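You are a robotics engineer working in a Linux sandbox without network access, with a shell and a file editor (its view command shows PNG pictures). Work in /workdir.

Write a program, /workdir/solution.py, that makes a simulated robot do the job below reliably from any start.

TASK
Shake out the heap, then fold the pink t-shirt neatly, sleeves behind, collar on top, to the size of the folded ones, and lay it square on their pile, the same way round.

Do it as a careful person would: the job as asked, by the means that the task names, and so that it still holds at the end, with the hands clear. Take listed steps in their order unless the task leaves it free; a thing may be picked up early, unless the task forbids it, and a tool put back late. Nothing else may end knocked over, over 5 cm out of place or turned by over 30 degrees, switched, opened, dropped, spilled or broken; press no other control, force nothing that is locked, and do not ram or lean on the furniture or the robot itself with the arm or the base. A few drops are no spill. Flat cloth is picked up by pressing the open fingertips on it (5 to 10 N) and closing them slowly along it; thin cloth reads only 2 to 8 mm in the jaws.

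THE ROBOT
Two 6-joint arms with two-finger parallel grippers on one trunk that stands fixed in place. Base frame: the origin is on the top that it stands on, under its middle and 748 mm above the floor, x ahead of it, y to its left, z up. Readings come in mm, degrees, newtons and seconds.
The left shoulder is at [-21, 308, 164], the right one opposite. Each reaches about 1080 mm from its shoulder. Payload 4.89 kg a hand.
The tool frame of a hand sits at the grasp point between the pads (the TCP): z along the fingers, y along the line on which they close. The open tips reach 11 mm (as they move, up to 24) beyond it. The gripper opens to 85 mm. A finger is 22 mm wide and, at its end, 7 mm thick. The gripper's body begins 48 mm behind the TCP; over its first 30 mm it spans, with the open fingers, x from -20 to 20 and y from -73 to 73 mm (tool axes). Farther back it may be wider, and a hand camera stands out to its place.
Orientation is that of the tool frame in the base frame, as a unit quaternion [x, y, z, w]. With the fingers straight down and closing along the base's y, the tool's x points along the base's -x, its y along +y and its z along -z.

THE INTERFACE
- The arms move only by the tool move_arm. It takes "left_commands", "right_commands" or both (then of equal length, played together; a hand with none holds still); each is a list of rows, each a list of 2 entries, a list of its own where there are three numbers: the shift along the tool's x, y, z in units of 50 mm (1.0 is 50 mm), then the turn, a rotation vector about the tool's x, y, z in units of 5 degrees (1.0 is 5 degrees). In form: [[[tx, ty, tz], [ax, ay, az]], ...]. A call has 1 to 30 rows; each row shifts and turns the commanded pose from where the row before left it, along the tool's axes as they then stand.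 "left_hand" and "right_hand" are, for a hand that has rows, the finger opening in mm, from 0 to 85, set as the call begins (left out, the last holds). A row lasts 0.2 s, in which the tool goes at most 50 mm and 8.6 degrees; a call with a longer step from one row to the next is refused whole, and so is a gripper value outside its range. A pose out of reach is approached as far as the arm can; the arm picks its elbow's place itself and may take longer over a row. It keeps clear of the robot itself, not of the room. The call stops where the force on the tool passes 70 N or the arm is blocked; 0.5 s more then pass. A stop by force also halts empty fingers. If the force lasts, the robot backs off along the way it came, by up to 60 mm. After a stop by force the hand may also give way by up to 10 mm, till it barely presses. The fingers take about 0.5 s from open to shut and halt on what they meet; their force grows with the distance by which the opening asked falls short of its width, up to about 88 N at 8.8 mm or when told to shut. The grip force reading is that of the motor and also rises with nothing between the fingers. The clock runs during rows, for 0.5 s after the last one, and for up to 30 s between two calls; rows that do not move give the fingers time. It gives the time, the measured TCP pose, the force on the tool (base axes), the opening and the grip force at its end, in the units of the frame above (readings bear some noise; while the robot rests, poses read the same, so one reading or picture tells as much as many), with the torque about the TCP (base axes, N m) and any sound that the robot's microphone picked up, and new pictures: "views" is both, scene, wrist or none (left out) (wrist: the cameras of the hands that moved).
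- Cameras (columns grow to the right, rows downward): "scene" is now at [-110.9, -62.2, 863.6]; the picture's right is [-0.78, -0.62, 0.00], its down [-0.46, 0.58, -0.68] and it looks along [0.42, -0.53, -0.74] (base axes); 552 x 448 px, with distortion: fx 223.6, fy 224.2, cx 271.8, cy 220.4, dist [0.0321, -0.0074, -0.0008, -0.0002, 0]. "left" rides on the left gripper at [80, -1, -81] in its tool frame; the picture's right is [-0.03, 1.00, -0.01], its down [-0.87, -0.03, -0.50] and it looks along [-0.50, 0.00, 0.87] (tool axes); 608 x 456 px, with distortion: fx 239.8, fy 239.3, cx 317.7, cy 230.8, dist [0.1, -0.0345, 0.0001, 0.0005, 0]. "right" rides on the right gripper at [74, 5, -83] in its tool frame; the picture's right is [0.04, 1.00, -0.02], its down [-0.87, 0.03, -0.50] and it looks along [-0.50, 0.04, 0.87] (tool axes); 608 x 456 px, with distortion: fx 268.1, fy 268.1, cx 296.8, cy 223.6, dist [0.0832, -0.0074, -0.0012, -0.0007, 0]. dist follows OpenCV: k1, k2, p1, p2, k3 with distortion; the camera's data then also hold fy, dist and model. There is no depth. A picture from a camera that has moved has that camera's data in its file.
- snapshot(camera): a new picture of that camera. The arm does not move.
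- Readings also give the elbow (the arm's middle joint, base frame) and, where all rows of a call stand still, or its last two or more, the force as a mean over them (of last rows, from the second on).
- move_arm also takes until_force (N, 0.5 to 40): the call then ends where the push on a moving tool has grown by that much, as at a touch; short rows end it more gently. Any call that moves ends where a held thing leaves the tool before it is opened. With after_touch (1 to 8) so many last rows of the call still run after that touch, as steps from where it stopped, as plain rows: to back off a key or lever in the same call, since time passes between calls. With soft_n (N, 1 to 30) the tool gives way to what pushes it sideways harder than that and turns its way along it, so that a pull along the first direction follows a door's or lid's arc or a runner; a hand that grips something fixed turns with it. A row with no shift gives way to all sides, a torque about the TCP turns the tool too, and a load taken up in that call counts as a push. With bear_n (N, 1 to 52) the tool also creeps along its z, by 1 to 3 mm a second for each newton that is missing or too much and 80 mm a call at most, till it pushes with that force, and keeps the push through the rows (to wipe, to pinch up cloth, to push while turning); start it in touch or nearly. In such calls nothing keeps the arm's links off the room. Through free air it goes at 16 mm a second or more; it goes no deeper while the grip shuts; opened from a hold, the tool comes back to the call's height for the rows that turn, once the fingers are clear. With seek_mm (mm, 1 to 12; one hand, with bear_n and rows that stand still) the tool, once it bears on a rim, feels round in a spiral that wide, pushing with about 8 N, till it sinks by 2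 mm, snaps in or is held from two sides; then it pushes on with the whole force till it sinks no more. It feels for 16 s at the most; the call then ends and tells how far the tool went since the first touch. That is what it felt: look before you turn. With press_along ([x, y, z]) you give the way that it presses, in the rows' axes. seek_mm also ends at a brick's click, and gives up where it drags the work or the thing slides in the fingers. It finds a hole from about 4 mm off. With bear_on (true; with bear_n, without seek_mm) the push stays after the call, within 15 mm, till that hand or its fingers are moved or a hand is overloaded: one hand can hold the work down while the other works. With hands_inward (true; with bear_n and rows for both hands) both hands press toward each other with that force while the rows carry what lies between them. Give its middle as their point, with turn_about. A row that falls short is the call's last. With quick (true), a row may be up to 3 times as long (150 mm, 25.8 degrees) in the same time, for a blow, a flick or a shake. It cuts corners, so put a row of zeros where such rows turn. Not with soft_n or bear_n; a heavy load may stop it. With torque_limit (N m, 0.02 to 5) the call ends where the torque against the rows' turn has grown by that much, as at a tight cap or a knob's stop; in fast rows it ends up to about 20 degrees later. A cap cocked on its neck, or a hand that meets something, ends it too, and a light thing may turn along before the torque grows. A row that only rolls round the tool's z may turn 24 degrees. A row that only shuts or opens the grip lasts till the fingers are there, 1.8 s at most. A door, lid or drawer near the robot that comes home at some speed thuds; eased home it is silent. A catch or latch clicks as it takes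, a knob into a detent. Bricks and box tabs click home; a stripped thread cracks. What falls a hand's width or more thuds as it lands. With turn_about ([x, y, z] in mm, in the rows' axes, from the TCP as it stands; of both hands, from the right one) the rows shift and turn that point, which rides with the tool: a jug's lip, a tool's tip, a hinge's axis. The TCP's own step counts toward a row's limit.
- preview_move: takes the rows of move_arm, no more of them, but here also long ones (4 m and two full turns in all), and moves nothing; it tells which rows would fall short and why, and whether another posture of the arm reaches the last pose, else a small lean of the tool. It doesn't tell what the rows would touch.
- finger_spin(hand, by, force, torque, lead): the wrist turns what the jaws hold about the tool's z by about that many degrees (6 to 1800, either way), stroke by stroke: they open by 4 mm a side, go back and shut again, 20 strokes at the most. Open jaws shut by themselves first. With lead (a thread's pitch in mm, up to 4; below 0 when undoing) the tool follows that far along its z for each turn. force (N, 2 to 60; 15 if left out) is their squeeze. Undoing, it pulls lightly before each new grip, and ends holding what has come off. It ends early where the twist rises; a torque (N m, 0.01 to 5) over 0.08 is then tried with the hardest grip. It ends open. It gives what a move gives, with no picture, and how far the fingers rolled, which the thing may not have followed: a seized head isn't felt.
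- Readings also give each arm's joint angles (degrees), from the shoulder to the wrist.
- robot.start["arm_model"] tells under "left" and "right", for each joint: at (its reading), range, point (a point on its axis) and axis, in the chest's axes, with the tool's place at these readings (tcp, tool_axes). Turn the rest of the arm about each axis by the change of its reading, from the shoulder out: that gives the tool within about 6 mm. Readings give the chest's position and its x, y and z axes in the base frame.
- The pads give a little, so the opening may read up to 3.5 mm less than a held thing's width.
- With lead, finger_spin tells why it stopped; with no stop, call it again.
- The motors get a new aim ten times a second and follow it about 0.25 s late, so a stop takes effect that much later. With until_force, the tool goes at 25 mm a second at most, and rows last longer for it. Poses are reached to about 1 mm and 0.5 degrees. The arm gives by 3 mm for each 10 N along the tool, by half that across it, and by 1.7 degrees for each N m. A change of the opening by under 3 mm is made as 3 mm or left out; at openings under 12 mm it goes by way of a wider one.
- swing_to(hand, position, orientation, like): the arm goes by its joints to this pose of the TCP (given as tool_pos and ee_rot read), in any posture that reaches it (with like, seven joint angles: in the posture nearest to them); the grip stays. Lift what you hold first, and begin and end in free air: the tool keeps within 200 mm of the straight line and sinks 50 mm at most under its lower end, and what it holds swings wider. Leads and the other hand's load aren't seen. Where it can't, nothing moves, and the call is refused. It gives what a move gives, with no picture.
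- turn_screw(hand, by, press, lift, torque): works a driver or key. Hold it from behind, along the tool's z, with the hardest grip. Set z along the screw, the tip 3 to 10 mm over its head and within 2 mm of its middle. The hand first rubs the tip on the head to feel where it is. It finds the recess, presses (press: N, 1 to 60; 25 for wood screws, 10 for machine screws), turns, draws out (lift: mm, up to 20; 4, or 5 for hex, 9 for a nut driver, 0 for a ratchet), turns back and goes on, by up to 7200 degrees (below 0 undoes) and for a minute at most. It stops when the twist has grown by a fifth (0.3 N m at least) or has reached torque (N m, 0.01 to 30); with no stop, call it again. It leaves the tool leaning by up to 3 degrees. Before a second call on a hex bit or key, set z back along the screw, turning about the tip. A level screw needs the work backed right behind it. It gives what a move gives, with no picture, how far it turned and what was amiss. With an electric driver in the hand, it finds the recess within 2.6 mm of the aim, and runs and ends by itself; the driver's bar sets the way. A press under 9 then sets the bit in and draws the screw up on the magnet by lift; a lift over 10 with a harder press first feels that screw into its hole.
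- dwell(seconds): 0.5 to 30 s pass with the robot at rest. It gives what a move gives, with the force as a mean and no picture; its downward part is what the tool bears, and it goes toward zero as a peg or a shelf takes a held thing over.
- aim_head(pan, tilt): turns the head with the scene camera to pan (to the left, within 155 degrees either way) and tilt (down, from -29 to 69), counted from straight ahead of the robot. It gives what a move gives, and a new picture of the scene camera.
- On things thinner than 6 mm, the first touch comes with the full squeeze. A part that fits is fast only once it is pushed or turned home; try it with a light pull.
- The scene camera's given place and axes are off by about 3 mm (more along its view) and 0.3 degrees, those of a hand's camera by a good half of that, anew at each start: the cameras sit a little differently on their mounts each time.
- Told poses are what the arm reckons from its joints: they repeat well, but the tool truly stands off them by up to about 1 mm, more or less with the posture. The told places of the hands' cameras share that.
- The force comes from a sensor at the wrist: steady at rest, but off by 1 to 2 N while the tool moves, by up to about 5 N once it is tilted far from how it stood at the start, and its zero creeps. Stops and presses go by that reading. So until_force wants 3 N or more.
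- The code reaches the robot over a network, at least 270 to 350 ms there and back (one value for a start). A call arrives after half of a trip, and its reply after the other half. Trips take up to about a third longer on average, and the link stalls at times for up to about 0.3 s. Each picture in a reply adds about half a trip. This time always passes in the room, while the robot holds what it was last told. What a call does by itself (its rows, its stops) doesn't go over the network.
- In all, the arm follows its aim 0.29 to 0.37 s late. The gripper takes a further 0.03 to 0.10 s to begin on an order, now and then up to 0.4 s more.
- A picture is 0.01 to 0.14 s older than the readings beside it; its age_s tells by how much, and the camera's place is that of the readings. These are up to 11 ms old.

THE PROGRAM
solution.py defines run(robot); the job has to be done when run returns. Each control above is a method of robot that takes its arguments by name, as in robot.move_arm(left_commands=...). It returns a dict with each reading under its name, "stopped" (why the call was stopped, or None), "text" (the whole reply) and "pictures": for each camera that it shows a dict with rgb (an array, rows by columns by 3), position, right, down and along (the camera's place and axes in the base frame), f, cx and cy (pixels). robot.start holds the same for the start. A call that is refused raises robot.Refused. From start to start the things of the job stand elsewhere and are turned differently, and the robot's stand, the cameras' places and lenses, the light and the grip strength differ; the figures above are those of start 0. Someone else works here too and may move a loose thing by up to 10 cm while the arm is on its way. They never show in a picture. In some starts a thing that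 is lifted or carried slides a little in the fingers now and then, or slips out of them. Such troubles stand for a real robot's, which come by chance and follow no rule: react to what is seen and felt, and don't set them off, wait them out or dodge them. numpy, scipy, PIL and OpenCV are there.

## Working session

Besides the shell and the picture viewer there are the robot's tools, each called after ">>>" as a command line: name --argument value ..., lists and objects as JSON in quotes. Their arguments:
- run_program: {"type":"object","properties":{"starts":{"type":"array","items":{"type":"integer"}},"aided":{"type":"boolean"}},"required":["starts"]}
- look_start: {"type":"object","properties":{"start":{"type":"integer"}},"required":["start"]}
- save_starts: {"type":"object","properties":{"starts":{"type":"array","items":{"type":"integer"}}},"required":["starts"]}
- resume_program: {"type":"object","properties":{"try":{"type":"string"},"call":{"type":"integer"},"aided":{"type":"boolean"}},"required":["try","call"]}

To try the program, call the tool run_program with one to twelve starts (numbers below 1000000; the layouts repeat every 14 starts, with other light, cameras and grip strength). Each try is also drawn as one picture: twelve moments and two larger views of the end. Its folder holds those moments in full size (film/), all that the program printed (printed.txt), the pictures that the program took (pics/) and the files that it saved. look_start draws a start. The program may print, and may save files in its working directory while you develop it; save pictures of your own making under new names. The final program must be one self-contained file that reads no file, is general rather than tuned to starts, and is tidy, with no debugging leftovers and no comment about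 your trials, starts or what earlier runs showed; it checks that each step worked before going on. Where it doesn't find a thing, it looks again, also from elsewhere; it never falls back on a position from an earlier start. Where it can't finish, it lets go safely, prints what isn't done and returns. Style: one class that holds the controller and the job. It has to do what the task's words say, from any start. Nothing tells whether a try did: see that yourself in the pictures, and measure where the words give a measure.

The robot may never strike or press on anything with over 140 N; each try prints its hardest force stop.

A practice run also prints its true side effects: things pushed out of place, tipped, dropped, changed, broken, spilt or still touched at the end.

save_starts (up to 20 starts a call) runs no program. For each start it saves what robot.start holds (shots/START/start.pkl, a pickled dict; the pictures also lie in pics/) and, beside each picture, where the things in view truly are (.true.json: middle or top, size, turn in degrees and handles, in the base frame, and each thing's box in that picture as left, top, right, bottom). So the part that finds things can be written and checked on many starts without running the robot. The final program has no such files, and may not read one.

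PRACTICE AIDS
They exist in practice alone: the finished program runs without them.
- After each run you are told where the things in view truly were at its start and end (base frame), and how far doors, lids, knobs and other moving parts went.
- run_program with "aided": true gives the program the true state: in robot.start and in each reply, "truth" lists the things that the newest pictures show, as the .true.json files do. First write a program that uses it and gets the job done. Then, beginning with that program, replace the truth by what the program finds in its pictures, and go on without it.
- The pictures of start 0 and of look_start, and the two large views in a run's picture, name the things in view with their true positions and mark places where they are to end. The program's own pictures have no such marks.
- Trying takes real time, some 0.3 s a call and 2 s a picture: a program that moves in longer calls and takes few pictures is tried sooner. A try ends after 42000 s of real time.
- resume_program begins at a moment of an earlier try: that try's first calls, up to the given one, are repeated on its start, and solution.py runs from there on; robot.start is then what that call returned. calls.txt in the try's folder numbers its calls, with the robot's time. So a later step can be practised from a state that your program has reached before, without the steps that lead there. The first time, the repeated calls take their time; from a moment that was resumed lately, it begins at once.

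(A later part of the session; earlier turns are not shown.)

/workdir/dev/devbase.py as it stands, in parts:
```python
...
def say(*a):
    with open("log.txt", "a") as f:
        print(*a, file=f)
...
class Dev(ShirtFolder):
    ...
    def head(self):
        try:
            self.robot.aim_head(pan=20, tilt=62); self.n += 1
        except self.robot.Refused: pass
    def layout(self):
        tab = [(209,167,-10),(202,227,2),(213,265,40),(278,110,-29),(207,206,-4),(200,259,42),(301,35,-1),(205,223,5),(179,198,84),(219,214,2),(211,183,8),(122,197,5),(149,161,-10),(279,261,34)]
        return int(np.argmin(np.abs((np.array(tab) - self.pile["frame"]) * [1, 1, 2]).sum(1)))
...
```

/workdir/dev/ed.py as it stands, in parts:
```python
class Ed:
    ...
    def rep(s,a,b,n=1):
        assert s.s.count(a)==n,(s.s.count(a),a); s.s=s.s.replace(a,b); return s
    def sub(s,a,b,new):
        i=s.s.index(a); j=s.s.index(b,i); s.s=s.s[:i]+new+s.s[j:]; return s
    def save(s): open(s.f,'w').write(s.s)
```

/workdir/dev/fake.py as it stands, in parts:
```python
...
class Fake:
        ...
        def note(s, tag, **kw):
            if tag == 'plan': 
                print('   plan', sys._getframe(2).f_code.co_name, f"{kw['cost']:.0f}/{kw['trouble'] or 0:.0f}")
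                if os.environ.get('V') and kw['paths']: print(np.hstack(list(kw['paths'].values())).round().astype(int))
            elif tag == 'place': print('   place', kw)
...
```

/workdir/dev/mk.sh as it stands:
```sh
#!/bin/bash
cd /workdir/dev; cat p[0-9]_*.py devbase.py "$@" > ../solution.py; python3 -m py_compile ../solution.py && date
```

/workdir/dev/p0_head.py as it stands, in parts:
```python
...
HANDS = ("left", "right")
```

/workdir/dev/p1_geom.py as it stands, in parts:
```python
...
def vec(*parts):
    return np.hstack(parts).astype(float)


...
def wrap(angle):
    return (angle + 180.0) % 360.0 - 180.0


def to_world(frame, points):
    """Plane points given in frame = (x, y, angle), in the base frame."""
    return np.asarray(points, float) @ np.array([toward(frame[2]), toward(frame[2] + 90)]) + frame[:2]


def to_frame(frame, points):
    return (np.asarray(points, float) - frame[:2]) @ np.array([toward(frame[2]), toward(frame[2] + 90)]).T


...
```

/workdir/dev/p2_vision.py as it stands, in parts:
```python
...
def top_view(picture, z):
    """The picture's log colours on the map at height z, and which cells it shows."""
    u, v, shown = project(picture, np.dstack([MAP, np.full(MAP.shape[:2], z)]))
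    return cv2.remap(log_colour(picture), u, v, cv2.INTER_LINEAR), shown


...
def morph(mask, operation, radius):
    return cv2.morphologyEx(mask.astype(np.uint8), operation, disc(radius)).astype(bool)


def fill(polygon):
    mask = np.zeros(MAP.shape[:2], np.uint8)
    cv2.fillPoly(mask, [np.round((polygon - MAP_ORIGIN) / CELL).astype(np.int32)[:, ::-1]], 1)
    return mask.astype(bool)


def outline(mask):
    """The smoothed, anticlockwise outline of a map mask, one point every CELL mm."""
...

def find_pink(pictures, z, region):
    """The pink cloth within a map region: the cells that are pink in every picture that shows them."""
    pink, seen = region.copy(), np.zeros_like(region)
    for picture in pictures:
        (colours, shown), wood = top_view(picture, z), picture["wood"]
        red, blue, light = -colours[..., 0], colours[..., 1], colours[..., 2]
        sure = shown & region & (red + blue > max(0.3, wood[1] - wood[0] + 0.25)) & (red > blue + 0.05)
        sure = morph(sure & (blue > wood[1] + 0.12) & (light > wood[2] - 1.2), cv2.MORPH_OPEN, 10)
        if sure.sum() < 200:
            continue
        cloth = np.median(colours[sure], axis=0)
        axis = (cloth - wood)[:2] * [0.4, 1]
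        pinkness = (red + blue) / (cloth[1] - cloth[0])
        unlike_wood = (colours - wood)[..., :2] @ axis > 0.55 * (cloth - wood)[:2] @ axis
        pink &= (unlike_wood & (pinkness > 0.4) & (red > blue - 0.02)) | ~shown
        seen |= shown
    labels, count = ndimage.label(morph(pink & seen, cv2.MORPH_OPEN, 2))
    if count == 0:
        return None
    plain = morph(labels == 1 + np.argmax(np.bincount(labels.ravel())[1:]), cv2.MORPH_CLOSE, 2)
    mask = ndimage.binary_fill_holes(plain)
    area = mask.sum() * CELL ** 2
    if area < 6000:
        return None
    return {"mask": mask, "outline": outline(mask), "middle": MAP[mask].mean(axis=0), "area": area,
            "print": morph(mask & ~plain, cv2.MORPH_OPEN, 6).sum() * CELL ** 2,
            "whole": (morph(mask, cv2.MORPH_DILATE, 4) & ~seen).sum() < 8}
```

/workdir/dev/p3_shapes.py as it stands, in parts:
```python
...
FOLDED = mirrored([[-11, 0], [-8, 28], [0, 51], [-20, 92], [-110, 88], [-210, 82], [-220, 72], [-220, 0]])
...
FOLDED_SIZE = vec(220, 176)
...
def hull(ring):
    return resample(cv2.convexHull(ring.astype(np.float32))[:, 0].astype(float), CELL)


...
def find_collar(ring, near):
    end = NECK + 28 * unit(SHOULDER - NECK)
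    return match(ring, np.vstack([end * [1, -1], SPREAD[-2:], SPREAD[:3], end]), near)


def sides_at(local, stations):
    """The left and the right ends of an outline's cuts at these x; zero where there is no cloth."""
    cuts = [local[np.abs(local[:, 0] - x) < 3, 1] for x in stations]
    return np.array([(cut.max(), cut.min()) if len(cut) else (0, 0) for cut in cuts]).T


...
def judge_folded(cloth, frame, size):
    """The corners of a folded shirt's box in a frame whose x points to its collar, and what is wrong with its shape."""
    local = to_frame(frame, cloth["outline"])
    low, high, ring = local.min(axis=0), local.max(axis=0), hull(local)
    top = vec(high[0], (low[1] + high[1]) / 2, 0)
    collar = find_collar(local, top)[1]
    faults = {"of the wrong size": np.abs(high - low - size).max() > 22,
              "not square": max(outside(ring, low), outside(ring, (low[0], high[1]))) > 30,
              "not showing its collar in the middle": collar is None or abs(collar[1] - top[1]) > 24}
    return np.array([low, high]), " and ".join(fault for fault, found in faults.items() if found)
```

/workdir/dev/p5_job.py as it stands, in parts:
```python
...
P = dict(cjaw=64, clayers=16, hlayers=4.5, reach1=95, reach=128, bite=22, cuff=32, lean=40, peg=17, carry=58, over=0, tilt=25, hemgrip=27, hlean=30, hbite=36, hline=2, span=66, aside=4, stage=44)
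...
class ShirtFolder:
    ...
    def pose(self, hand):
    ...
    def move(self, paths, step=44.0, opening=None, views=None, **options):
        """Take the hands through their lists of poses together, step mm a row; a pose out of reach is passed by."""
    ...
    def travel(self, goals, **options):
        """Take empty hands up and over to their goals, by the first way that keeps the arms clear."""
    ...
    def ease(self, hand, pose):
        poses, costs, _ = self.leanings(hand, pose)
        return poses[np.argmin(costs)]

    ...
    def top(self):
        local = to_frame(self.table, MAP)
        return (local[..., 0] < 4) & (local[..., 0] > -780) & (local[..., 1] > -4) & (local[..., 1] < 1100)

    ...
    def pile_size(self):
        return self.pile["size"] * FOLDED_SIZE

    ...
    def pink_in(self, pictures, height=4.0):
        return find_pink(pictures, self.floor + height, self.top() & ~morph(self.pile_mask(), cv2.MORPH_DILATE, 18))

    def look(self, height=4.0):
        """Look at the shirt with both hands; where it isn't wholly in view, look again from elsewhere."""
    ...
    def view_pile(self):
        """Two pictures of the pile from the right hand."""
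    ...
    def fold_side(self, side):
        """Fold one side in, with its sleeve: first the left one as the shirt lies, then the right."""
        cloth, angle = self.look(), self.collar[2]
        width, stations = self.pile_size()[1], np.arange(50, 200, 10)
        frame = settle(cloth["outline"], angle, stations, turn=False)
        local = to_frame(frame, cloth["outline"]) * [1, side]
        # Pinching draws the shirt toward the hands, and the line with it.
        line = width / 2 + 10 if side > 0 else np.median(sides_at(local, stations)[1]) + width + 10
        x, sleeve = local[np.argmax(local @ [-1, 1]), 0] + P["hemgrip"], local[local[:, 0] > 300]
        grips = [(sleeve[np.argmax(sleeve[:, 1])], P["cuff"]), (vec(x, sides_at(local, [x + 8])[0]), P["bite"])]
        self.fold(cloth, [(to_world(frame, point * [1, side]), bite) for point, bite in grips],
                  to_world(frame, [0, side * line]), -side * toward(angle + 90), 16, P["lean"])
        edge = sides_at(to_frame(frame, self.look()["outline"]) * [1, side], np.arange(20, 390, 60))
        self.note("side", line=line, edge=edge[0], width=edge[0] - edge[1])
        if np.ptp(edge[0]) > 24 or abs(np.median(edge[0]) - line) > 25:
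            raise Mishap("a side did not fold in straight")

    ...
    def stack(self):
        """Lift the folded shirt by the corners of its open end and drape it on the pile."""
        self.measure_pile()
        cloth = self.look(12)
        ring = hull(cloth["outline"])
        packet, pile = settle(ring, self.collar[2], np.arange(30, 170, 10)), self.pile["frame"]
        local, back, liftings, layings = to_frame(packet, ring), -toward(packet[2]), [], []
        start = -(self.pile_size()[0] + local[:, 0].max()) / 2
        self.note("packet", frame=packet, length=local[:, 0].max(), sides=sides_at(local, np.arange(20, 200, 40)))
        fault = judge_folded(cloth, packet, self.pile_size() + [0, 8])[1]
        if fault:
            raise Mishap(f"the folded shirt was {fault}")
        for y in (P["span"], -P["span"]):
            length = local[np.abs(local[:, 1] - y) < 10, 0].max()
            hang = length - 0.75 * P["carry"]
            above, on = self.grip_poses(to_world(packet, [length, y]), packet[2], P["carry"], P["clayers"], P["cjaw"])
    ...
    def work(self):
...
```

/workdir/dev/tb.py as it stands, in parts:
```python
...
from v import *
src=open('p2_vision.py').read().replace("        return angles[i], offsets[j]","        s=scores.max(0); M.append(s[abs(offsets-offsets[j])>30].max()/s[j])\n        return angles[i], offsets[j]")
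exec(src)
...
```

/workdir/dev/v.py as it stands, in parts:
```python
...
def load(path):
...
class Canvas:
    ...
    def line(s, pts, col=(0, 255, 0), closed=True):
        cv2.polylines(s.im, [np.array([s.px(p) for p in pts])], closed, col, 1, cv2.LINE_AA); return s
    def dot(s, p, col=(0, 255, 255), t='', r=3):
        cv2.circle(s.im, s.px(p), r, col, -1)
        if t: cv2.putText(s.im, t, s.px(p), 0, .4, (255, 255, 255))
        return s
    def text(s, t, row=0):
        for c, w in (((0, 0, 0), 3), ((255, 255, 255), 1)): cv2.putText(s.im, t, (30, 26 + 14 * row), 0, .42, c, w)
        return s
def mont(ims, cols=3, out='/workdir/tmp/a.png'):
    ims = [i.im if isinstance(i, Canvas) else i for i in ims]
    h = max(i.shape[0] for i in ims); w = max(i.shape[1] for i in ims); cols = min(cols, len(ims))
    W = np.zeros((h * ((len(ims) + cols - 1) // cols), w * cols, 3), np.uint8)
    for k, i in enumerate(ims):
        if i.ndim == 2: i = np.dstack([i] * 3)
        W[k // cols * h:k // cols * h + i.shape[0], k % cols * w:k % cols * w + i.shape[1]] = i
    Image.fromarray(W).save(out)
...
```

View /workdir/tmp/a.png

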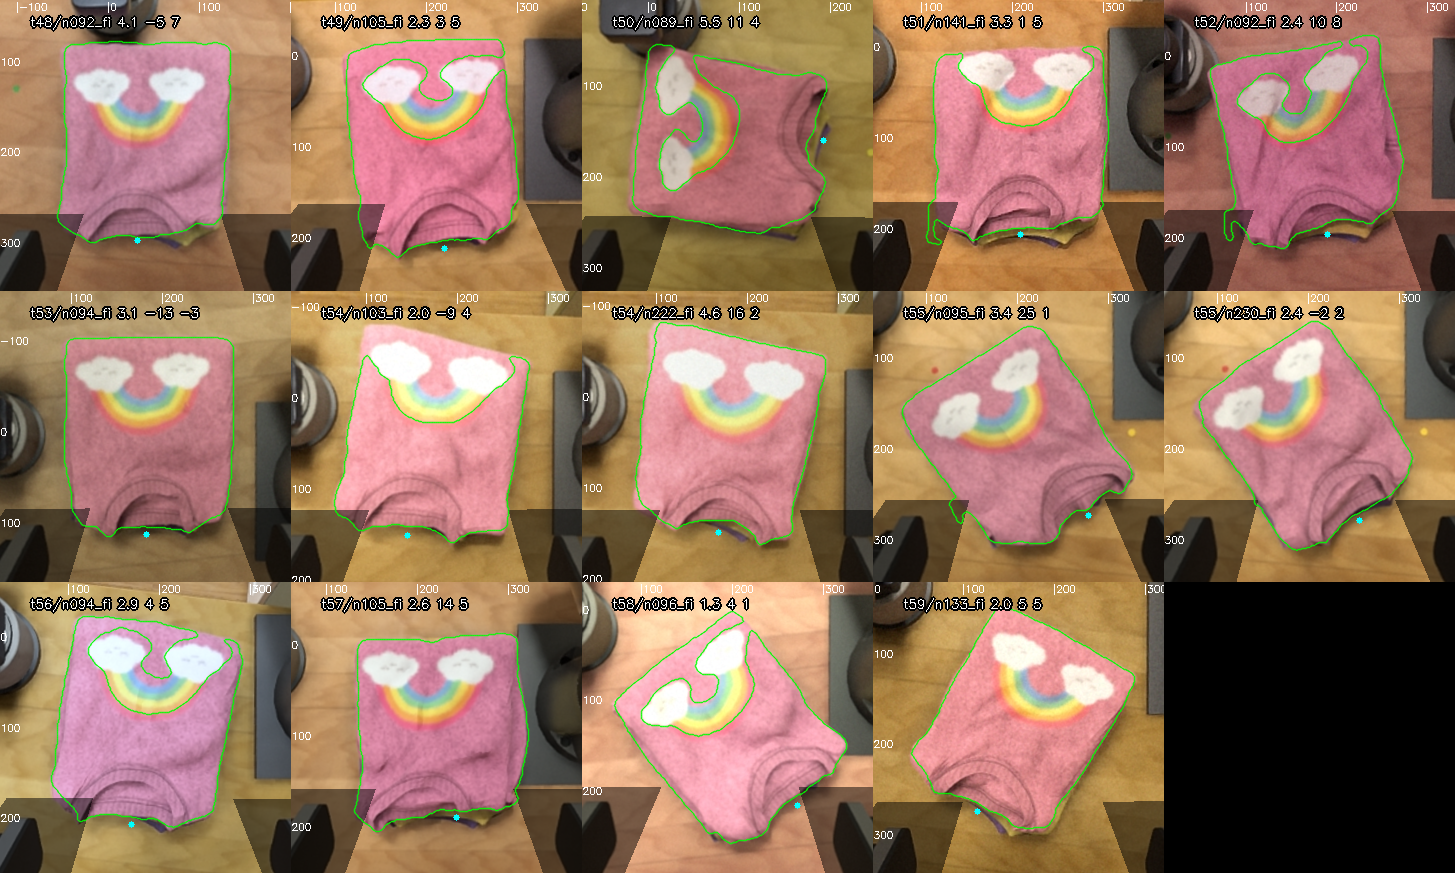

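```bash
cd /workdir/dev && python3 - <<'E'
from ed import Ed
e=Ed('p2_vision.py')
e.sub('def find_pink(','    area = mask.sum()','''def find_pink(pictures, z, region):
    """The pink shirt within a map region: the cells that look like it in every picture that shows them."""
    pink, pink_or_white, seen = region.copy(), region.copy(), np.zeros_like(region)
    for picture in pictures:
        (colours, shown), wood = top_view(picture, z), picture["wood"]
        red, blue, light = -colours[..., 0], colours[..., 1], colours[..., 2]
        sure = shown & region & (red + blue > max(0.3, wood[1] - wood[0] + 0.25)) & (red > blue + 0.05)
        sure = morph(sure & (blue > wood[1] + 0.12) & (light > wood[2] - 1.2), cv2.MORPH_OPEN, 10)
        if sure.sum() < 200:
            continue
        cloth = np.median(colours[sure], axis=0)
        axis = (cloth - wood)[:2] * [0.4, 1]
        unlike_wood = (colours - wood)[..., :2] @ axis > 0.55 * (cloth - wood)[:2] @ axis
        tinted = (red + blue > 0.4 * (cloth[1] - cloth[0])) & (red > blue - 0.02)
        pink &= (unlike_wood & tinted) | ~shown
        pink_or_white &= (unlike_wood & (tinted | (light > cloth[2]))) | ~shown
        seen |= shown
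    plain = morph(pink & seen, cv2.MORPH_OPEN, 2)
    # The white parts of the print may reach the cloth's edge.
    labels, count = ndimage.label(morph(pink_or_white & morph(plain, cv2.MORPH_CLOSE, 40) & seen, cv2.MORPH_OPEN, 2))
    if count == 0:
        return None
    mask = labels == 1 + np.argmax(np.bincount(labels.ravel())[1:])
    mask = ndimage.binary_fill_holes(morph(mask, cv2.MORPH_CLOSE, 2))
''').save()
Ed('p3_shapes.py').rep('''    local = to_frame(frame, cloth["outline"])
    low, high, ring = local.min(axis=0), local.max(axis=0), hull(local)
''','''    local = to_frame(frame, outline(morph(cloth["mask"], cv2.MORPH_OPEN, 6)))
    low, high, ring = local.min(axis=0), local.max(axis=0), hull(local)
''').save()
E
cat ed.py; sed -n '/^def find_pink/,$p' p2_vision.py | tail -12
cat > fo.py <<'E'
from v import *
ims=[]
for f in sorted(sum([glob.glob(f'/workdir/runs/{a}/n*final.pkl') for a in sys.argv[1:]],[])):
    d=pickle.load(open(f.replace('final','view'),'rb')); s=d['state']; p=s['pile']; m=to_world(p['frame'],[-110,0])
    cl=find_pink(d['pics'],p['z']+22,morph(fill(to_world(p['frame'],FOLDED*p['size'])),cv2.MORPH_DILATE,60))
    o=outline(morph(cl['mask'],cv2.MORPH_OPEN,6)); lo=to_frame(p['frame'],o); top=vec(lo[:,0].max(),(lo[:,1].max()+lo[:,1].min())/2,0); mis,col=find_collar(lo,top)
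    L,W=p['size']*FOLDED_SIZE+[5,10]; box,fault=judge_folded(cl,p['frame'],vec(L,W))
    c=Canvas(d['pics'][0],p['z']+22,x=(m[0]-160,m[0]+160),y=(m[1]-160,m[1]+160),mm=1.1); c.line(o); c.text(f[22:30]+f' {mis:.1f} {col[1]-top[1]:.0f} {col[2]:.0f}'); c.text(str((box-[[-L,-W/2],[0,W/2]]).round().astype(int).ravel())+fault,1); c.dot(to_world(p['frame'],col[:2])); ims.append(c)
mont(ims,5)
E
python3 fo.py '018*'
```

```text
class Ed:
    def __init__(s,f): s.f=f; s.s=open(f).read()
    def rep(s,a,b,n=1):
        assert s.s.count(a)==n,(s.s.count(a),a); s.s=s.s.replace(a,b); return s
    def sub(s,a,b,new):
        i=s.s.index(a); j=s.s.index(b,i); s.s=s.s[:i]+new+s.s[j:]; return s
    def save(s): open(s.f,'w').write(s.s)
    # The white parts of the print may reach the cloth's edge.
    labels, count = ndimage.label(morph(pink_or_white & morph(plain, cv2.MORPH_CLOSE, 40) & seen, cv2.MORPH_OPEN, 2))
    if count == 0:
        return None
    mask = labels == 1 + np.argmax(np.bincount(labels.ravel())[1:])
    mask = ndimage.binary_fill_holes(morph(mask, cv2.MORPH_CLOSE, 2))
    area = mask.sum() * CELL ** 2
    if area < 6000:
        return None
    return {"mask": mask, "outline": outline(mask), "middle": MAP[mask].mean(axis=0), "area": area,
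            "print": morph(mask & ~plain, cv2.MORPH_OPEN, 6).sum() * CELL ** 2,
            "whole": (morph(mask, cv2.MORPH_DILATE, 4) & ~seen).sum() < 8}
```

View /workdir/tmp/a.png

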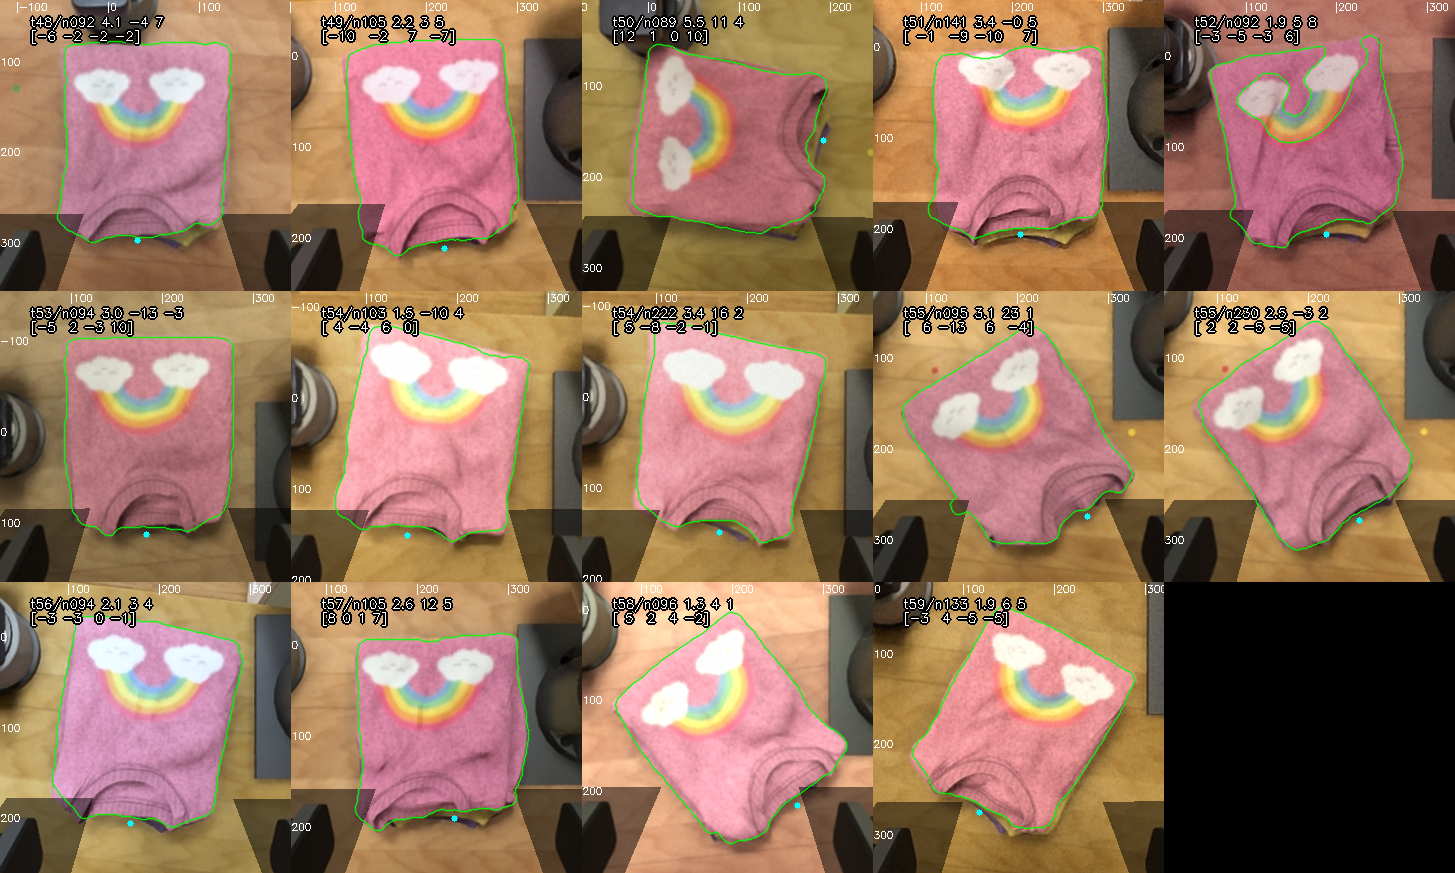

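```bash
cd /workdir/dev && cat > rg.py <<'E'
from v import *
n=0
for f in sorted(sum([glob.glob(f'/workdir/runs/{a}/n*look.pkl') for a in sys.argv[1:]],[])):
    d=pickle.load(open(f,'rb')); j=ShirtFolder.__new__(ShirtFolder); j.__dict__.update(d['state']); old=d['kw']['cloth']
    if not old: continue
    new=j.pink_in(d['pics']); n+=1
    diff=morph(new['mask']^old['mask'],cv2.MORPH_OPEN,4).sum()*4
    if diff>60 or (new['print']>600)!=(old['print']>600): print(f[14:30],diff,old['area'],old['print'],new['print'],end=' | ')
print(n)
E
python3 rg.py '018*' '017*' > ../tmp/rg.txt &
cat > co2.py <<'E'
"""collar against the sides at each stage, by vision"""
from v import *
import re
inf=np.inf
for r in sorted(sum([glob.glob(f'/workdir/runs/{a}') for a in sys.argv[1:]],[])):
    L=open(r+'/log.txt').read(); name=r.split('/')[-1]
    for b,pk in re.findall(r"NOTE (\d+) packet (.*)",L):
        b=int(b); a,q=[(int(n),eval(d)) for n,d in re.findall(r"NOTE (\d+) flat (.*)",L) if int(n)<b][-1]
        f=np.array(q['frame'],float); out=[name[:3]+name[-2:]]
        xs=[x for x in sorted(glob.glob(r+'/n*look.pkl')) if a<=int(os.path.basename(x)[1:4])<=b]
        for k,x in enumerate(xs[:4]):
            ring=pickle.load(open(x,'rb'))['kw']['cloth']['outline']
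            if k==3:
                g=np.array(eval(pk)['frame'],float); lo=to_frame(g,ring); lo-=[lo[:,0].max(),0]; out.append(f'turn {wrap(g[2]-180-f[2]):3.0f}')
            else: lo=to_frame(f,ring)
            m,c=find_collar(lo,vec(0,0,0))
            if c is None: out.append('| none'); continue
            s=sides_at((hull(lo) if k==3 else lo)-c[:2],[-45,-170] if k==3 else [-55,-230,-390])
            I=lambda v:' '.join(f'{x:4.0f}' for x in v)
            out.append('|'+(I(s.mean(0)[1:]) if k==0 else I(s[0]) if k==1 else I(s[0][:2])+' ,'+I(-s[1])))
        print(' '.join(out))
E
python3 co2.py '016*' '018*'; wait; cat ../tmp/rg.txt
```

```text
01620 | none | none | none turn  -1 |  98   99 ,  76   80
01621 | none | none | none turn   2 |  74   75 ,  99  100
01623 | none | none | none turn   1 | 104  102 ,  74   74
01624 | none | none | none turn   5 |  84   86 ,  92   94
01625 | none | none | none turn   2 |  84   82 ,  98   98
01626 | none | none | none turn   3 |  90   89 ,  88   88
01627 | none | none | none turn   1 |  74   80 ,  95  102
01629 | none | none | none turn   2 |  71   72 , 102  103
01630 | none | none | none turn   0 |  76   79 ,  98  101
01631 | none | none | none turn   0 |  99  101 ,  83   87
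01633 | none | none | none turn   4 | 104  113 ,  73   71
01848 |   7    4 |  86   84   85 |  85   80 ,  98   99   98 turn   2 |  75   76 , 106  108
01849 |   1    3 |  95   97   98 |  96   93 ,  75   81   78 turn   1 |  79   80 ,  94   93
01850 |  -8   -4 |  96   98   93 |  97   94 ,  74   81   86 turn   4 |  78   81 ,  93   96
01851 |   7    2 |  96   94  100 |  99   96 ,  81   83   84 turn   2 |  88   88 ,  99   98
01852 |  -1    5 |  92   96   93 |  92   96 ,  85   86   84 turn   2 |  90   92 ,  94   95
01853 |  -2    1 |  89   93   89 |  86   88 ,  88   89   90 turn  -2 |  63   69 , 109  113
01854 |  -1    2 |  85   84   85 |  84   77 , 100  102  106 turn   2 |  97   93 ,  90   87
01854 |  -7   -5 |  92   96   91 |  91   93 ,  82   88   89 turn   2 |  78   82 ,  99  102
01855 |  -1   -0 |  95  101   97 | 105  109 ,  68   69   73 turn   2 |  66   67 , 114  116
01855 |   4    4 |  87   90   92 |  90   89 ,  87   87   85 turn   4 |  84   87 ,  86   88
01856 |  -4   -3 |  85   87   86 |  82   78 ,  92   96  102 turn   3 |  77   82 ,  98  101
01857 |   0    2 |  75   74   72 |  77   71 ,  99  103  105 turn   5 | 100  102 ,  78   79
01858 |  -8   -5 |  90   92   93 |  90   89 ,  80   81   86 turn  -1 |  77   74 ,  99   97
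01859 |  -0    3 |  93   96   98 |  91   85 ,  80   86   89 turn   2 |  72   75 ,  98  100
017_start34/n084 68 34884.0 7900.0 8864.0 | 017_start34/n088 216 34932.0 7904.0 8796.0 | 017_start37/n065 11444 36988.0 9040.0 0.0 | 017_start37/n069 11276 36996.0 8892.0 0.0 | 017_start37/n110 392 79160.0 0.0 200.0 | 017_start38/n010 104 28392.0 0.0 0.0 | 017_start38/n093 9588 26276.0 0.0 8896.0 | 017_start38/n097 9376 26540.0 0.0 8660.0 | 017_start39/n062 2796 25392.0 0.0 1200.0 | 017_start39/n066 2620 25724.0 0.0 1164.0 | 017_start39/n077 964 23604.0 0.0 960.0 | 017_start39/n165 1272 23772.0 0.0 1176.0 | 017_start39/n169 1348 24100.0 0.0 1216.0 | 017_start39/n174 1440 23848.0 0.0 1216.0 | 017_start39/n251 1012 24248.0 0.0 1124.0 | 017_start39/n255 1016 24620.0 0.0 1096.0 | 017_start39/n266 1040 23448.0 0.0 1032.0 | 017_start42/n076 68 21548.0 0.0 0.0 | 017_start43/n063 1460 25888.0 0.0 0.0 | 017_start45/n011 480 27312.0 0.0 216.0 | 017_start45/n020 144 62464.0 132.0 132.0 | 017_start45/n030 88 110956.0 0.0 0.0 | 017_start45/n050 96 101756.0 0.0 0.0 | 017_start45/n060 192 129728.0 1480.0 1612.0 | 017_start45/n091 208 76036.0 0.0 132.0 | 017_start45/n111 660 63944.0 132.0 264.0 | 017_start45/n122 764 91112.0 6164.0 6716.0 | 017_start45/n132 1508 56128.0 1636.0 2636.0 | 017_start45/n144 824 88032.0 6892.0 6880.0 | 017_start46/n097 772 21784.0 0.0 752.0 | 017_start46/n100 232 21084.0 0.0 0.0 | 017_start46/n102 212 20988.0 0.0 0.0 | 017_start46/n127 204 67892.0 0.0 180.0 | 017_start46/n179 10636 30912.0 0.0 3280.0 | 017_start46/n191 412 58560.0 0.0 344.0 | 017_start46/n201 2572 47724.0 0.0 2508.0 | 017_start46/n212 904 65400.0 376.0 1248.0 | 017_start47/n063 8228 26004.0 0.0 7556.0 | 017_start47/n067 3240 26616.0 0.0 2120.0 | 017_start47/n166 3328 26152.0 0.0 2244.0 | 017_start47/n170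 2948 26428.0 0.0 1928.0 | 018_start49/n086 9044 27148.0 0.0 10096.0 | 018_start49/n090 9112 27208.0 0.0 10176.0 | 018_start50/n064 8632 24748.0 0.0 9456.0 | 018_start50/n068 8372 24696.0 0.0 9184.0 | 018_start51/n120 8724 26988.0 0.0 7896.0 | 018_start51/n124 8280 27220.0 0.0 7412.0 | 018_start52/n073 1804 27508.0 0.0 0.0 | 018_start52/n077 1716 27528.0 0.0 0.0 | 018_start53/n074 7120 36772.0 8640.0 1176.0 | 018_start53/n078 6992 36824.0 8636.0 1100.0 | 018_start54/n084 9212 25456.0 0.0 8348.0 | 018_start54/n088 8632 25428.0 0.0 7712.0 | 018_start55/n122 372 57492.0 0.0 336.0 | 018_start55/n210 484 35232.0 8628.0 9320.0 | 018_start56/n075 9980 24172.0 0.0 9004.0 | 018_start56/n079 9424 24180.0 0.0 8248.0 | 018_start59/n114 8504 25532.0 0.0 9340.0 | 018_start59/n118 8396 25844.0 0.0 9240.0 | 331
```

```bash
cd /workdir/dev && python3 - <<'E'
from ed import Ed
e=Ed('p5_job.py')
e.rep('''        # Pinching draws the shirt toward the hands, and the line with it.
        line = width / 2 + 10 if side > 0 else np.median(sides_at(local, stations)[1]) + width + 10
''','''        # The middle of the strip that is to be: as the sides would have it, and as the collar would.
        middles = [0 if side > 0 else np.median(sides_at(local, stations)[1]) + width / 2]
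        misfit, collar = find_collar(cloth["outline"], self.collar)
        if misfit < 4:
            middles.append(side * to_frame(frame, collar[:2])[1])
        # Pinching draws the shirt toward the hands, and the line with it.
        line = np.mean(middles) + width / 2 + 10
''')
e.rep("start = -(self.pile_size()[0] + local[:, 0].max()) / 2","start = 3 - (self.pile_size()[0] + local[:, 0].max()) / 2").rep("aside=4","aside=5").save()
E
cat > x12.py <<'E'
import sys
class Test(Dev):
    fault = None
    count = 0
    def survey(self):
        Dev.survey(self)
        self.k = k = self.layout()
        self.fault = {2: ("shake_out", -7, 2, ["left"]), 4: ("stack", -10, 1, ["right"]), 10: ("shake_out", -6, 1, HANDS), 3: ("fold", 2, 2, ["left"])}.get(k)
        P.update(hlean=36 if k % 2 else 30)
        say("LAYOUT", k, P)
    def carry(self, paths, first, last, **options):
        if self.fault and self.fault[:2] == (sys._getframe(1).f_code.co_name, first):
            self.count += 1
            if self.count == self.fault[2]:
                hands, self.fault = self.fault[3], None
                self.note("FORCED")
                self.move({h: [self.pose(h)] * 5 + [self.pose(h) + vec(0, 0, 25, 0, 0, 0)] for h in hands}, opening=40)
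                self.move({h: [self.pose(h)] for h in hands}, opening=0)
        Dev.carry(self, paths, first, last, **options)
    def send(self, **order):
        if time.time() - self.t0 > 9000: raise RuntimeError("out of time")
        Dev.send(self, **order)
    def inspect(self):
        Dev.inspect(self)
        pile = self.pile["frame"]; yaw = pile[2] if abs(pile[2]) < 60 else pile[2] - 90
        path = []
        for x, y in ((-175, -22), (-175, 22), (-125, 22), (-125, -22), (-70, -22), (-70, 22), (-25, 0)):
            on = self.ease("right", vec(to_world(pile, [x, y]), self.pile["z"] + 9 + (14 if self.k % 3 else 7), yaw, 0, 0))
            path += [on + vec(0, 0, 45, 0, 0, 0), on, on, on + vec(0, 0, 45, 0, 0, 0)]
        self.travel({"right": path[0] + vec(0, 0, 60, 0, 0, 0)})
        self.move({"right": path[:3]}, step=22.0)
        self.move({"right": path[3:]}, step=22.0)
        self.view_pile()
def run(robot):
    j = Test(robot)
    j.head()
    try:
        j.work()
    except Exception:
        say(traceback.format_exc())
E
python3 dry.py 1 | tr '\n' ';'; ./mk.sh x12.py
```

```text
start 1 [205.4 224.8   1.1] [ 340. -220. -105.];   plan trail 0/0;   plan shake_out 81/9;   plan shake_out 41/5;   plan shake_out 44/7;   plan shake_out 41/5;   plan shake_out 8/3;   plan trail 30/0;   plan shake_out 174/85;   WARN let_go let_go 0 18 ;   plan fold 11/0;   plan fold 0/0;   plan fold 94/7;   plan stack 454/84;   WARN carry stack 8 29 ('left', array([114.1, 284.1, 109. , -88.9,   7.6, -19.4]), array([ 34.5, -40.2, 145.3,  87.6, 101.5, -52.6]));   plan trail 10/0;  time 28;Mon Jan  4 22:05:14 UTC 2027
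```

>>> run_program --starts '[60,62,63,64,66,67,68,69,70,71,72,73]' --aided true

```text
start 60: the program ran to its end; ended at 1147 s after 301 calls; force stops 0; side effects: rainbow tee is still touched; picture: runs/019_start60/film.png
truly, at the start (base frame, mm): pink t-shirt middle [305.0, -340.0, 32.0], its own corners (two of the hem, then the upper outer ends) [[322.0, -417.0, 1.0], [302.0, -347.0, 1.0], [394.0, -274.0, 1.0], [238.0, -407.0, 1.0]], the middle of its top edge [313.0, -253.0, 5.0], 21% lying open
truly, at the end (base frame, mm): pink t-shirt middle [457.0, -41.0, 15.0], its own corners (two of the hem, then the upper outer ends) [[450.0, 23.0, 1.0], [499.0, 151.0, 23.0], [351.0, -142.0, 3.0], [377.0, -1.0, 1.0]], the middle of its top edge [385.0, -210.0, 4.0], 35% lying open; folded purple t-shirt middle [106.0, 207.0, 10.0]; folded yellow t-shirt middle [101.0, 213.0, 29.0]

start 62: the program ran to its end; ended at 729 s after 205 calls; force stops 0; side effects: none; picture: runs/019_start62/film.png
truly, at the start (base frame, mm): pink t-shirt middle [345.0, -441.0, 24.0], its own corners (two of the hem, then the upper outer ends) [[362.0, -518.0, -6.0], [343.0, -448.0, -6.0], [436.0, -377.0, -7.0], [278.0, -506.0, -7.0]], the middle of its top edge [355.0, -355.0, -3.0], 21% lying open
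truly, at the end (base frame, mm): pink t-shirt middle [181.0, 40.0, 44.0], its own corners (two of the hem, then the upper outer ends) [[258.0, 58.0, 36.0], [266.0, 3.0, 34.0], [186.0, 6.0, 41.0], [119.0, 117.0, 41.0]], the middle of its top edge [295.0, 48.0, 34.0], 28% lying open; folded yellow t-shirt middle [197.0, 39.0, 21.0]; folded purple t-shirt middle [203.0, 33.0, 2.0]

start 63: the program ran to its end; ended at 381 s after 106 calls; force stops 0; side effects: none; picture: runs/019_start63/film.png
truly, at the start (base frame, mm): pink t-shirt middle [423.0, -299.0, 26.0], its own corners (two of the hem, then the upper outer ends) [[422.0, -379.0, -5.0], [419.0, -306.0, -5.0], [524.0, -256.0, -5.0], [343.0, -349.0, -5.0]], the middle of its top edge [450.0, -217.0, -1.0], 21% lying open
truly, at the end (base frame, mm): pink t-shirt middle [94.0, 211.0, 47.0], its own corners (two of the hem, then the upper outer ends) [[175.0, 235.0, 53.0], [175.0, 197.0, 48.0], [121.0, 276.0, 43.0], [80.0, 241.0, 43.0]], the middle of its top edge [193.0, 218.0, 39.0], 24% lying open; folded yellow t-shirt middle [101.0, 212.0, 22.0]; folded purple t-shirt middle [108.0, 207.0, 3.0]

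start 64: the program ran to its end; ended at 436 s after 130 calls; force stops 0; side effects: none; picture: runs/019_start64/film.png
truly, at the start (base frame, mm): pink t-shirt middle [303.0, -522.0, 27.0], its own corners (two of the hem, then the upper outer ends) [[319.0, -599.0, -4.0], [301.0, -529.0, -4.0], [394.0, -459.0, -4.0], [235.0, -587.0, -4.0]], the middle of its top edge [314.0, -435.0, 0.0], 20% lying open; folded yellow t-shirt middle [171.0, 92.0, 25.0]; folded purple t-shirt middle [177.0, 98.0, 5.0]
truly, at the end (base frame, mm): pink t-shirt middle [511.0, 247.0, 12.0], its own corners (two of the hem, then the upper outer ends) [[519.0, 383.0, -3.0], [554.0, 274.0, -4.0], [496.0, 279.0, 25.0], [554.0, 398.0, 3.0]], the middle of its top edge [485.0, 236.0, 49.0], 25% lying open
Not done (the arms can't follow the path). The pink t-shirt is not: shaken out, folded on one side, folded on the other, folded in half, laid on the pile, found to lie square on it.

start 66: the program ran to its end; ended at 520 s after 139 calls; force stops 0; side effects: none; picture: runs/019_start66/film.png
truly, at the start (base frame, mm): pink t-shirt middle [310.0, -321.0, 30.0], its own corners (two of the hem, then the upper outer ends) [[309.0, -400.0, 0.0], [306.0, -328.0, 0.0], [413.0, -279.0, 0.0], [230.0, -370.0, 0.0]], the middle of its top edge [339.0, -239.0, 4.0], 20% lying open
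truly, at the end (base frame, mm): pink t-shirt middle [100.0, 167.0, 52.0], its own corners (two of the hem, then the upper outer ends) [[180.0, 229.0, 44.0], [172.0, 151.0, 50.0], [88.0, 170.0, 52.0], [77.0, 227.0, 50.0]], the middle of its top edge [188.0, 196.0, 40.0], 25% lying open; folded yellow t-shirt middle [102.0, 169.0, 27.0]; folded purple t-shirt middle [109.0, 164.0, 8.0]
truly, parts that move: dressing up chest lid turns from 0 (shut) to 88 (open) degrees: 15.6 at the start, 15.6 to 15.6 on the way, 15.6 at the end

start 67: the program ran to its end; ended at 404 s after 115 calls; force stops 0; side effects: none; picture: runs/019_start67/film.png
truly, at the start (base frame, mm): pink t-shirt middle [305.0, -324.0, 28.0], its own corners (two of the hem, then the upper outer ends) [[330.0, -399.0, -2.0], [303.0, -331.0, -2.0], [387.0, -250.0, -2.0], [245.0, -397.0, -2.0]], the middle of its top edge [305.0, -237.0, 2.0], 21% lying open
truly, at the end (base frame, mm): pink t-shirt middle [2.0, 178.0, 49.0], its own corners (two of the hem, then the upper outer ends) [[100.0, 236.0, 49.0], [86.0, 124.0, 46.0], [7.0, 174.0, 44.0], [-46.0, 216.0, 54.0]], the middle of its top edge [94.0, 177.0, 43.0], 27% lying open; folded yellow t-shirt middle [11.0, 183.0, 25.0]; folded purple t-shirt middle [17.0, 178.0, 6.0]

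start 68: the program ran to its end; ended at 313 s after 92 calls; force stops 0; side effects: none; picture: runs/019_start68/film.png
truly, at the start (base frame, mm): pink t-shirt middle [273.0, -410.0, 22.0], its own corners (two of the hem, then the upper outer ends) [[268.0, -489.0, -8.0], [269.0, -417.0, -8.0], [377.0, -373.0, -8.0], [190.0, -455.0, -8.0]], the middle of its top edge [306.0, -330.0, -4.0], 21% lying open
truly, at the end (base frame, mm): pink t-shirt middle [35.0, 177.0, 43.0], its own corners (two of the hem, then the upper outer ends) [[140.0, 195.0, 42.0], [125.0, 137.0, 41.0], [61.0, 227.0, 43.0], [19.0, 177.0, 35.0]], the middle of its top edge [140.0, 174.0, 40.0], 25% lying open; folded yellow t-shirt middle [44.0, 178.0, 19.0]; folded purple t-shirt middle [49.0, 172.0, 0.0]

start 69: the program ran to its end; ended at 442 s after 128 calls; force stops 0; side effects: none; picture: runs/019_start69/film.png
truly, at the start (base frame, mm): pink t-shirt middle [283.0, -414.0, 28.0], its own corners (two of the hem, then the upper outer ends) [[312.0, -488.0, -2.0], [282.0, -422.0, -2.0], [361.0, -336.0, -2.0], [227.0, -490.0, -2.0]], the middle of its top edge [278.0, -327.0, 2.0], 21% lying open; folded yellow t-shirt middle [192.0, 204.0, 26.0]
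truly, at the end (base frame, mm): pink t-shirt middle [185.0, 200.0, 50.0], its own corners (two of the hem, then the upper outer ends) [[254.0, 267.0, 48.0], [271.0, 216.0, 48.0], [190.0, 254.0, 49.0], [187.0, 192.0, 41.0]], the middle of its top edge [273.0, 263.0, 42.0], 26% lying open; folded yellow t-shirt middle [192.0, 204.0, 25.0]; folded purple t-shirt middle [201.0, 203.0, 6.0]

start 70: the program ran to its end; ended at 365 s after 100 calls; force stops 0; side effects: none; picture: runs/019_start70/film.png
truly, at the start (base frame, mm): pink t-shirt middle [313.0, -429.0, 23.0], its own corners (two of the hem, then the upper outer ends) [[319.0, -508.0, -7.0], [309.0, -435.0, -7.0], [410.0, -377.0, -7.0], [237.0, -485.0, -7.0]], the middle of its top edge [334.0, -344.0, -3.0], 20% lying open
truly, at the end (base frame, mm): pink t-shirt middle [100.0, 188.0, 45.0], its own corners (two of the hem, then the upper outer ends) [[188.0, 193.0, 47.0], [194.0, 155.0, 40.0], [118.0, 222.0, 52.0], [98.0, 232.0, 46.0]], the middle of its top edge [199.0, 158.0, 40.0], 25% lying open; folded yellow t-shirt middle [103.0, 186.0, 20.0]; folded purple t-shirt middle [108.0, 179.0, 1.0]

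start 71: the program ran to its end; ended at 350 s after 92 calls; force stops 0; side effects: none; picture: runs/019_start71/film.png
truly, at the start (base frame, mm): pink t-shirt middle [371.0, -324.0, 28.0], its own corners (two of the hem, then the upper outer ends) [[369.0, -403.0, -2.0], [366.0, -330.0, -2.0], [473.0, -282.0, -3.0], [289.0, -372.0, -3.0]], the middle of its top edge [400.0, -242.0, 1.0], 21% lying open
truly, at the end (base frame, mm): pink t-shirt middle [101.0, 217.0, 48.0], its own corners (two of the hem, then the upper outer ends) [[186.0, 262.0, 38.0], [184.0, 201.0, 50.0], [135.0, 269.0, 46.0], [78.0, 253.0, 44.0]], the middle of its top edge [188.0, 227.0, 43.0], 24% lying open; folded yellow t-shirt middle [108.0, 217.0, 24.0]; folded purple t-shirt middle [103.0, 215.0, 5.0]

start 72: the program ran to its end; ended at 953 s after 260 calls; force stops 0; side effects: none; picture: runs/019_start72/film.png
truly, at the start (base frame, mm): pink t-shirt middle [406.0, -269.0, 28.0], its own corners (two of the hem, then the upper outer ends) [[429.0, -345.0, -2.0], [404.0, -276.0, -2.0], [491.0, -198.0, -3.0], [344.0, -340.0, -3.0]], the middle of its top edge [409.0, -182.0, 1.0], 21% lying open
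truly, at the end (base frame, mm): pink t-shirt middle [128.0, 192.0, 48.0], its own corners (two of the hem, then the upper outer ends) [[185.0, 284.0, 55.0], [215.0, 226.0, 51.0], [167.0, 167.0, 45.0], [114.0, 198.0, 41.0]], the middle of its top edge [199.0, 269.0, 46.0], 26% lying open; folded yellow t-shirt middle [135.0, 199.0, 24.0]; folded purple t-shirt middle [144.0, 198.0, 5.0]

start 73: the program ran to its end; ended at 719 s after 199 calls; force stops 0; side effects: none; picture: runs/019_start73/film.png
truly, at the start (base frame, mm): pink t-shirt middle [396.0, -392.0, 25.0], its own corners (two of the hem, then the upper outer ends) [[393.0, -472.0, -5.0], [391.0, -399.0, -5.0], [498.0, -352.0, -6.0], [314.0, -440.0, -6.0]], the middle of its top edge [426.0, -311.0, -2.0], 20% lying open; folded yellow t-shirt middle [183.0, 161.0, 23.0]; folded purple t-shirt middle [186.0, 153.0, 3.0]
truly, at the end (base frame, mm): pink t-shirt middle [172.0, 160.0, 44.0], its own corners (two of the hem, then the upper outer ends) [[270.0, 150.0, 43.0], [240.0, 71.0, 40.0], [134.0, 91.0, 42.0], [173.0, 169.0, 38.0]], the middle of its top edge [266.0, 109.0, 36.0], 27% lying open; folded yellow t-shirt middle [184.0, 161.0, 21.0]; folded purple t-shirt middle [186.0, 153.0, 2.0]
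```

```bash
cd /workdir/dev; python3 sm.py '019_*' | sed 's/ [0-9]*:[0-9.,]* / /g' | cut -c1-1000; MM=3.2 COLS=6 python3 lk.py 019_start64 019_start62:0-130
```

```text
019_start60 S18.4 S2.9 F-2/21 F-1/4 52:2.2,3.0 strip420 packet214 [FORCED {}] [MISHAP {'what': 'the cloth slipped from the fingers'}] Sinf S7.3 S6.8 S13.3 S6.2 S8.7 S7.8 S8.9 S6.7 S9.1 S8.4 S9.2 plan421 S8.5 TAUT S11.0 S7.7 S7.9 S7.5 [hem {'misfit': 8.52}] S1.8 F10/18 F1/7 287:2.2,3.0 strip422 295:STOP stopped in row 12 (left hand): the held thing left the tool; the commanded pose is now the meas [MISHAP {'what': 'stopped in row 12 (left hand): the held thing left the tool; the commanded pose is now the measured ] <TEXT left hand OOR: row 26 (row the arm would meet the other arm; short by 11.0 mm and> Sinf <RuntimeError: out of time>
019_start62 S18.9 S2.6 Finf/22 Finf/7 Finf/20 F-1/21 [MISHAP {'what': 'a side did not fold in straight'}] S4.5 F32/65 91:2.4 F15/40 106:1.5 F40/49 TAUT <TEXT right hand OOR: row 6 (row the arm would meet the other arm; short by 5.0 mm and 0> F28/58 Finf/44 F64/91 F14/21 168:2.1,2.7 strip422 packet214 [final {'off': [[-2, -8], [0, 1]], 'fault': ''}]
019_start63 S18.0 S2.5 F14/27 F-0/27 F-1/9 68:2.0,2.0 strip423 packet222 [final {'off': [[1, 3], [0, -8]], 'fault': ''}]
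019_start64 S12.8 S2.8 F12/32 F5/14 53:2.4,3.1 strip412 packet200 [final {'off': [[14, -5], [7, -4]], 'fault': 'not showing its collar in the middle'}] [MISHAP {'what': 'on the pile, the shirt was not showing its collar in the middle'}] S10.0 S11.8 planinf planinf [MISHAP {'what': "the arms can't follow the path"}] S11.6 planinf planinf [MISHAP {'what': "the arms can't follow the path"}] S11.8 planinf planinf [MISHAP {'what': "the arms can't follow the path"}] S11.8 planinf planinf [MISHAP {'what': "the arms can't follow the path"}] S11.7 planinf planinf [MISHAP {'what': "the arms can't follow the path"}]
019_start66 S17.4 S2.8 [FORCED {}] [MISHAP {'what': 'the cloth slipped from the fingers'}] S12.5 S10.7 [hem {'misfit': 10.07}] Sinf S10.4 plan423 S9.2 [hem {'misfit': 6.11}] S1.9 F6/16 103:2.0,2.4 strip403 packet207 [final {'off': [[10, -7], [5, 2]], 'fault': ''}]
019_start67 S17.9 S2.4 F38/41 F61/43 F19/17 F8/21 73:2.7,3.0 strip407 plan416 packet207 plan513 <TEXT right hand OOR: row 5 (row the arm would meet the robot's body; short by 11.0 mm a> [final {'off': [[4, -19], [-1, -3]], 'fault': ''}] <TEXT right hand OOR: row 19 (row the arm would meet the robot's body; short by 10.0 mm> <TEXT right hand OOR: row 1 (row the arm would meet the robot's body; short by 20.0 mm a> <TEXT right hand OOR: row 1 (row the arm would meet the robot's body; short by 22.0 mm a> <TEXT right hand OOR: row 1 (row the arm would meet the robot's body; short by 9.0 mm an>
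019_start68 S17.8 S3.1 F30/19 F1/-4 55:1.9,2.4 strip421 packet207 [final {'off': [[6, -7], [0, -3]], 'fault': ''}] <TEXT right hand OOR: row 5 (row the arm would meet the robot's body; short by 13.0 mm a> <TEXT right hand OOR: row 1 (row the arm would meet the robot's body; short by 12.0 mm a>
019_start69 S18.4 S2.8 Finf/44 Finf/44 TAUT F29/16 F22/20 F-4/2 89:1.9,2.2 strip419 packet225 [final {'off': [[-5, 3], [4, -1]], 'fault': ''}]
019_start70 S18.4 S2.8 F10/17 F29/12 F2/-0 64:2.4,2.4 strip427 packet213 [final {'off': [[5, -7], [10, 1]], 'fault': ''}]
019_start71 S20.3 S3.0 F15/27 F2/12 53:2.0,3.7 strip412 packet202 plan415 [final {'off': [[8, -10], [13, 3]], 'fault': ''}]
019_start72 S18.7 S2.7 F-0/17 [FORCED {}] [MISHAP {'what': 'the cloth slipped from the fingers'}] <TEXT left hand OOR: row 21 (row the arm would meet the robot's body; short by 6.0 mm a> Sinf S10.0 S10.0 [hem {'misfit': 11.09}] F32/48 F2/51 F-3/47 F1/47 F1/45 F3/47 138:1.9,3.2 strip418 packet221 [MISHAP {'what': 'the folded shirt was not showing its collar in the middle'}] S3.7 TAUT Finf/104 F57/73 F46/67 TAUT F38/42 F2/3 223:1.9,2.9 strip419 packet209 plan403 [final {'off': [[2, -9], [0, 2]], 'fault': ''}]
019_start73 S19.1 S2.5 F1/11 F-2/18 56:2.2,2.2 [FORCED {}] [MISHAP {'what': 'the cloth slipped from the fingers'}] S2.2 72:3.6 S2.6 S1.9 100:4.0 S1.3 F42/89 F23/64 F32/59 F6/-0 161:2.2,2.5 strip414 packet208 [final {'off': [[4, -8], [2, -2]], 'fault': ''}]
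```

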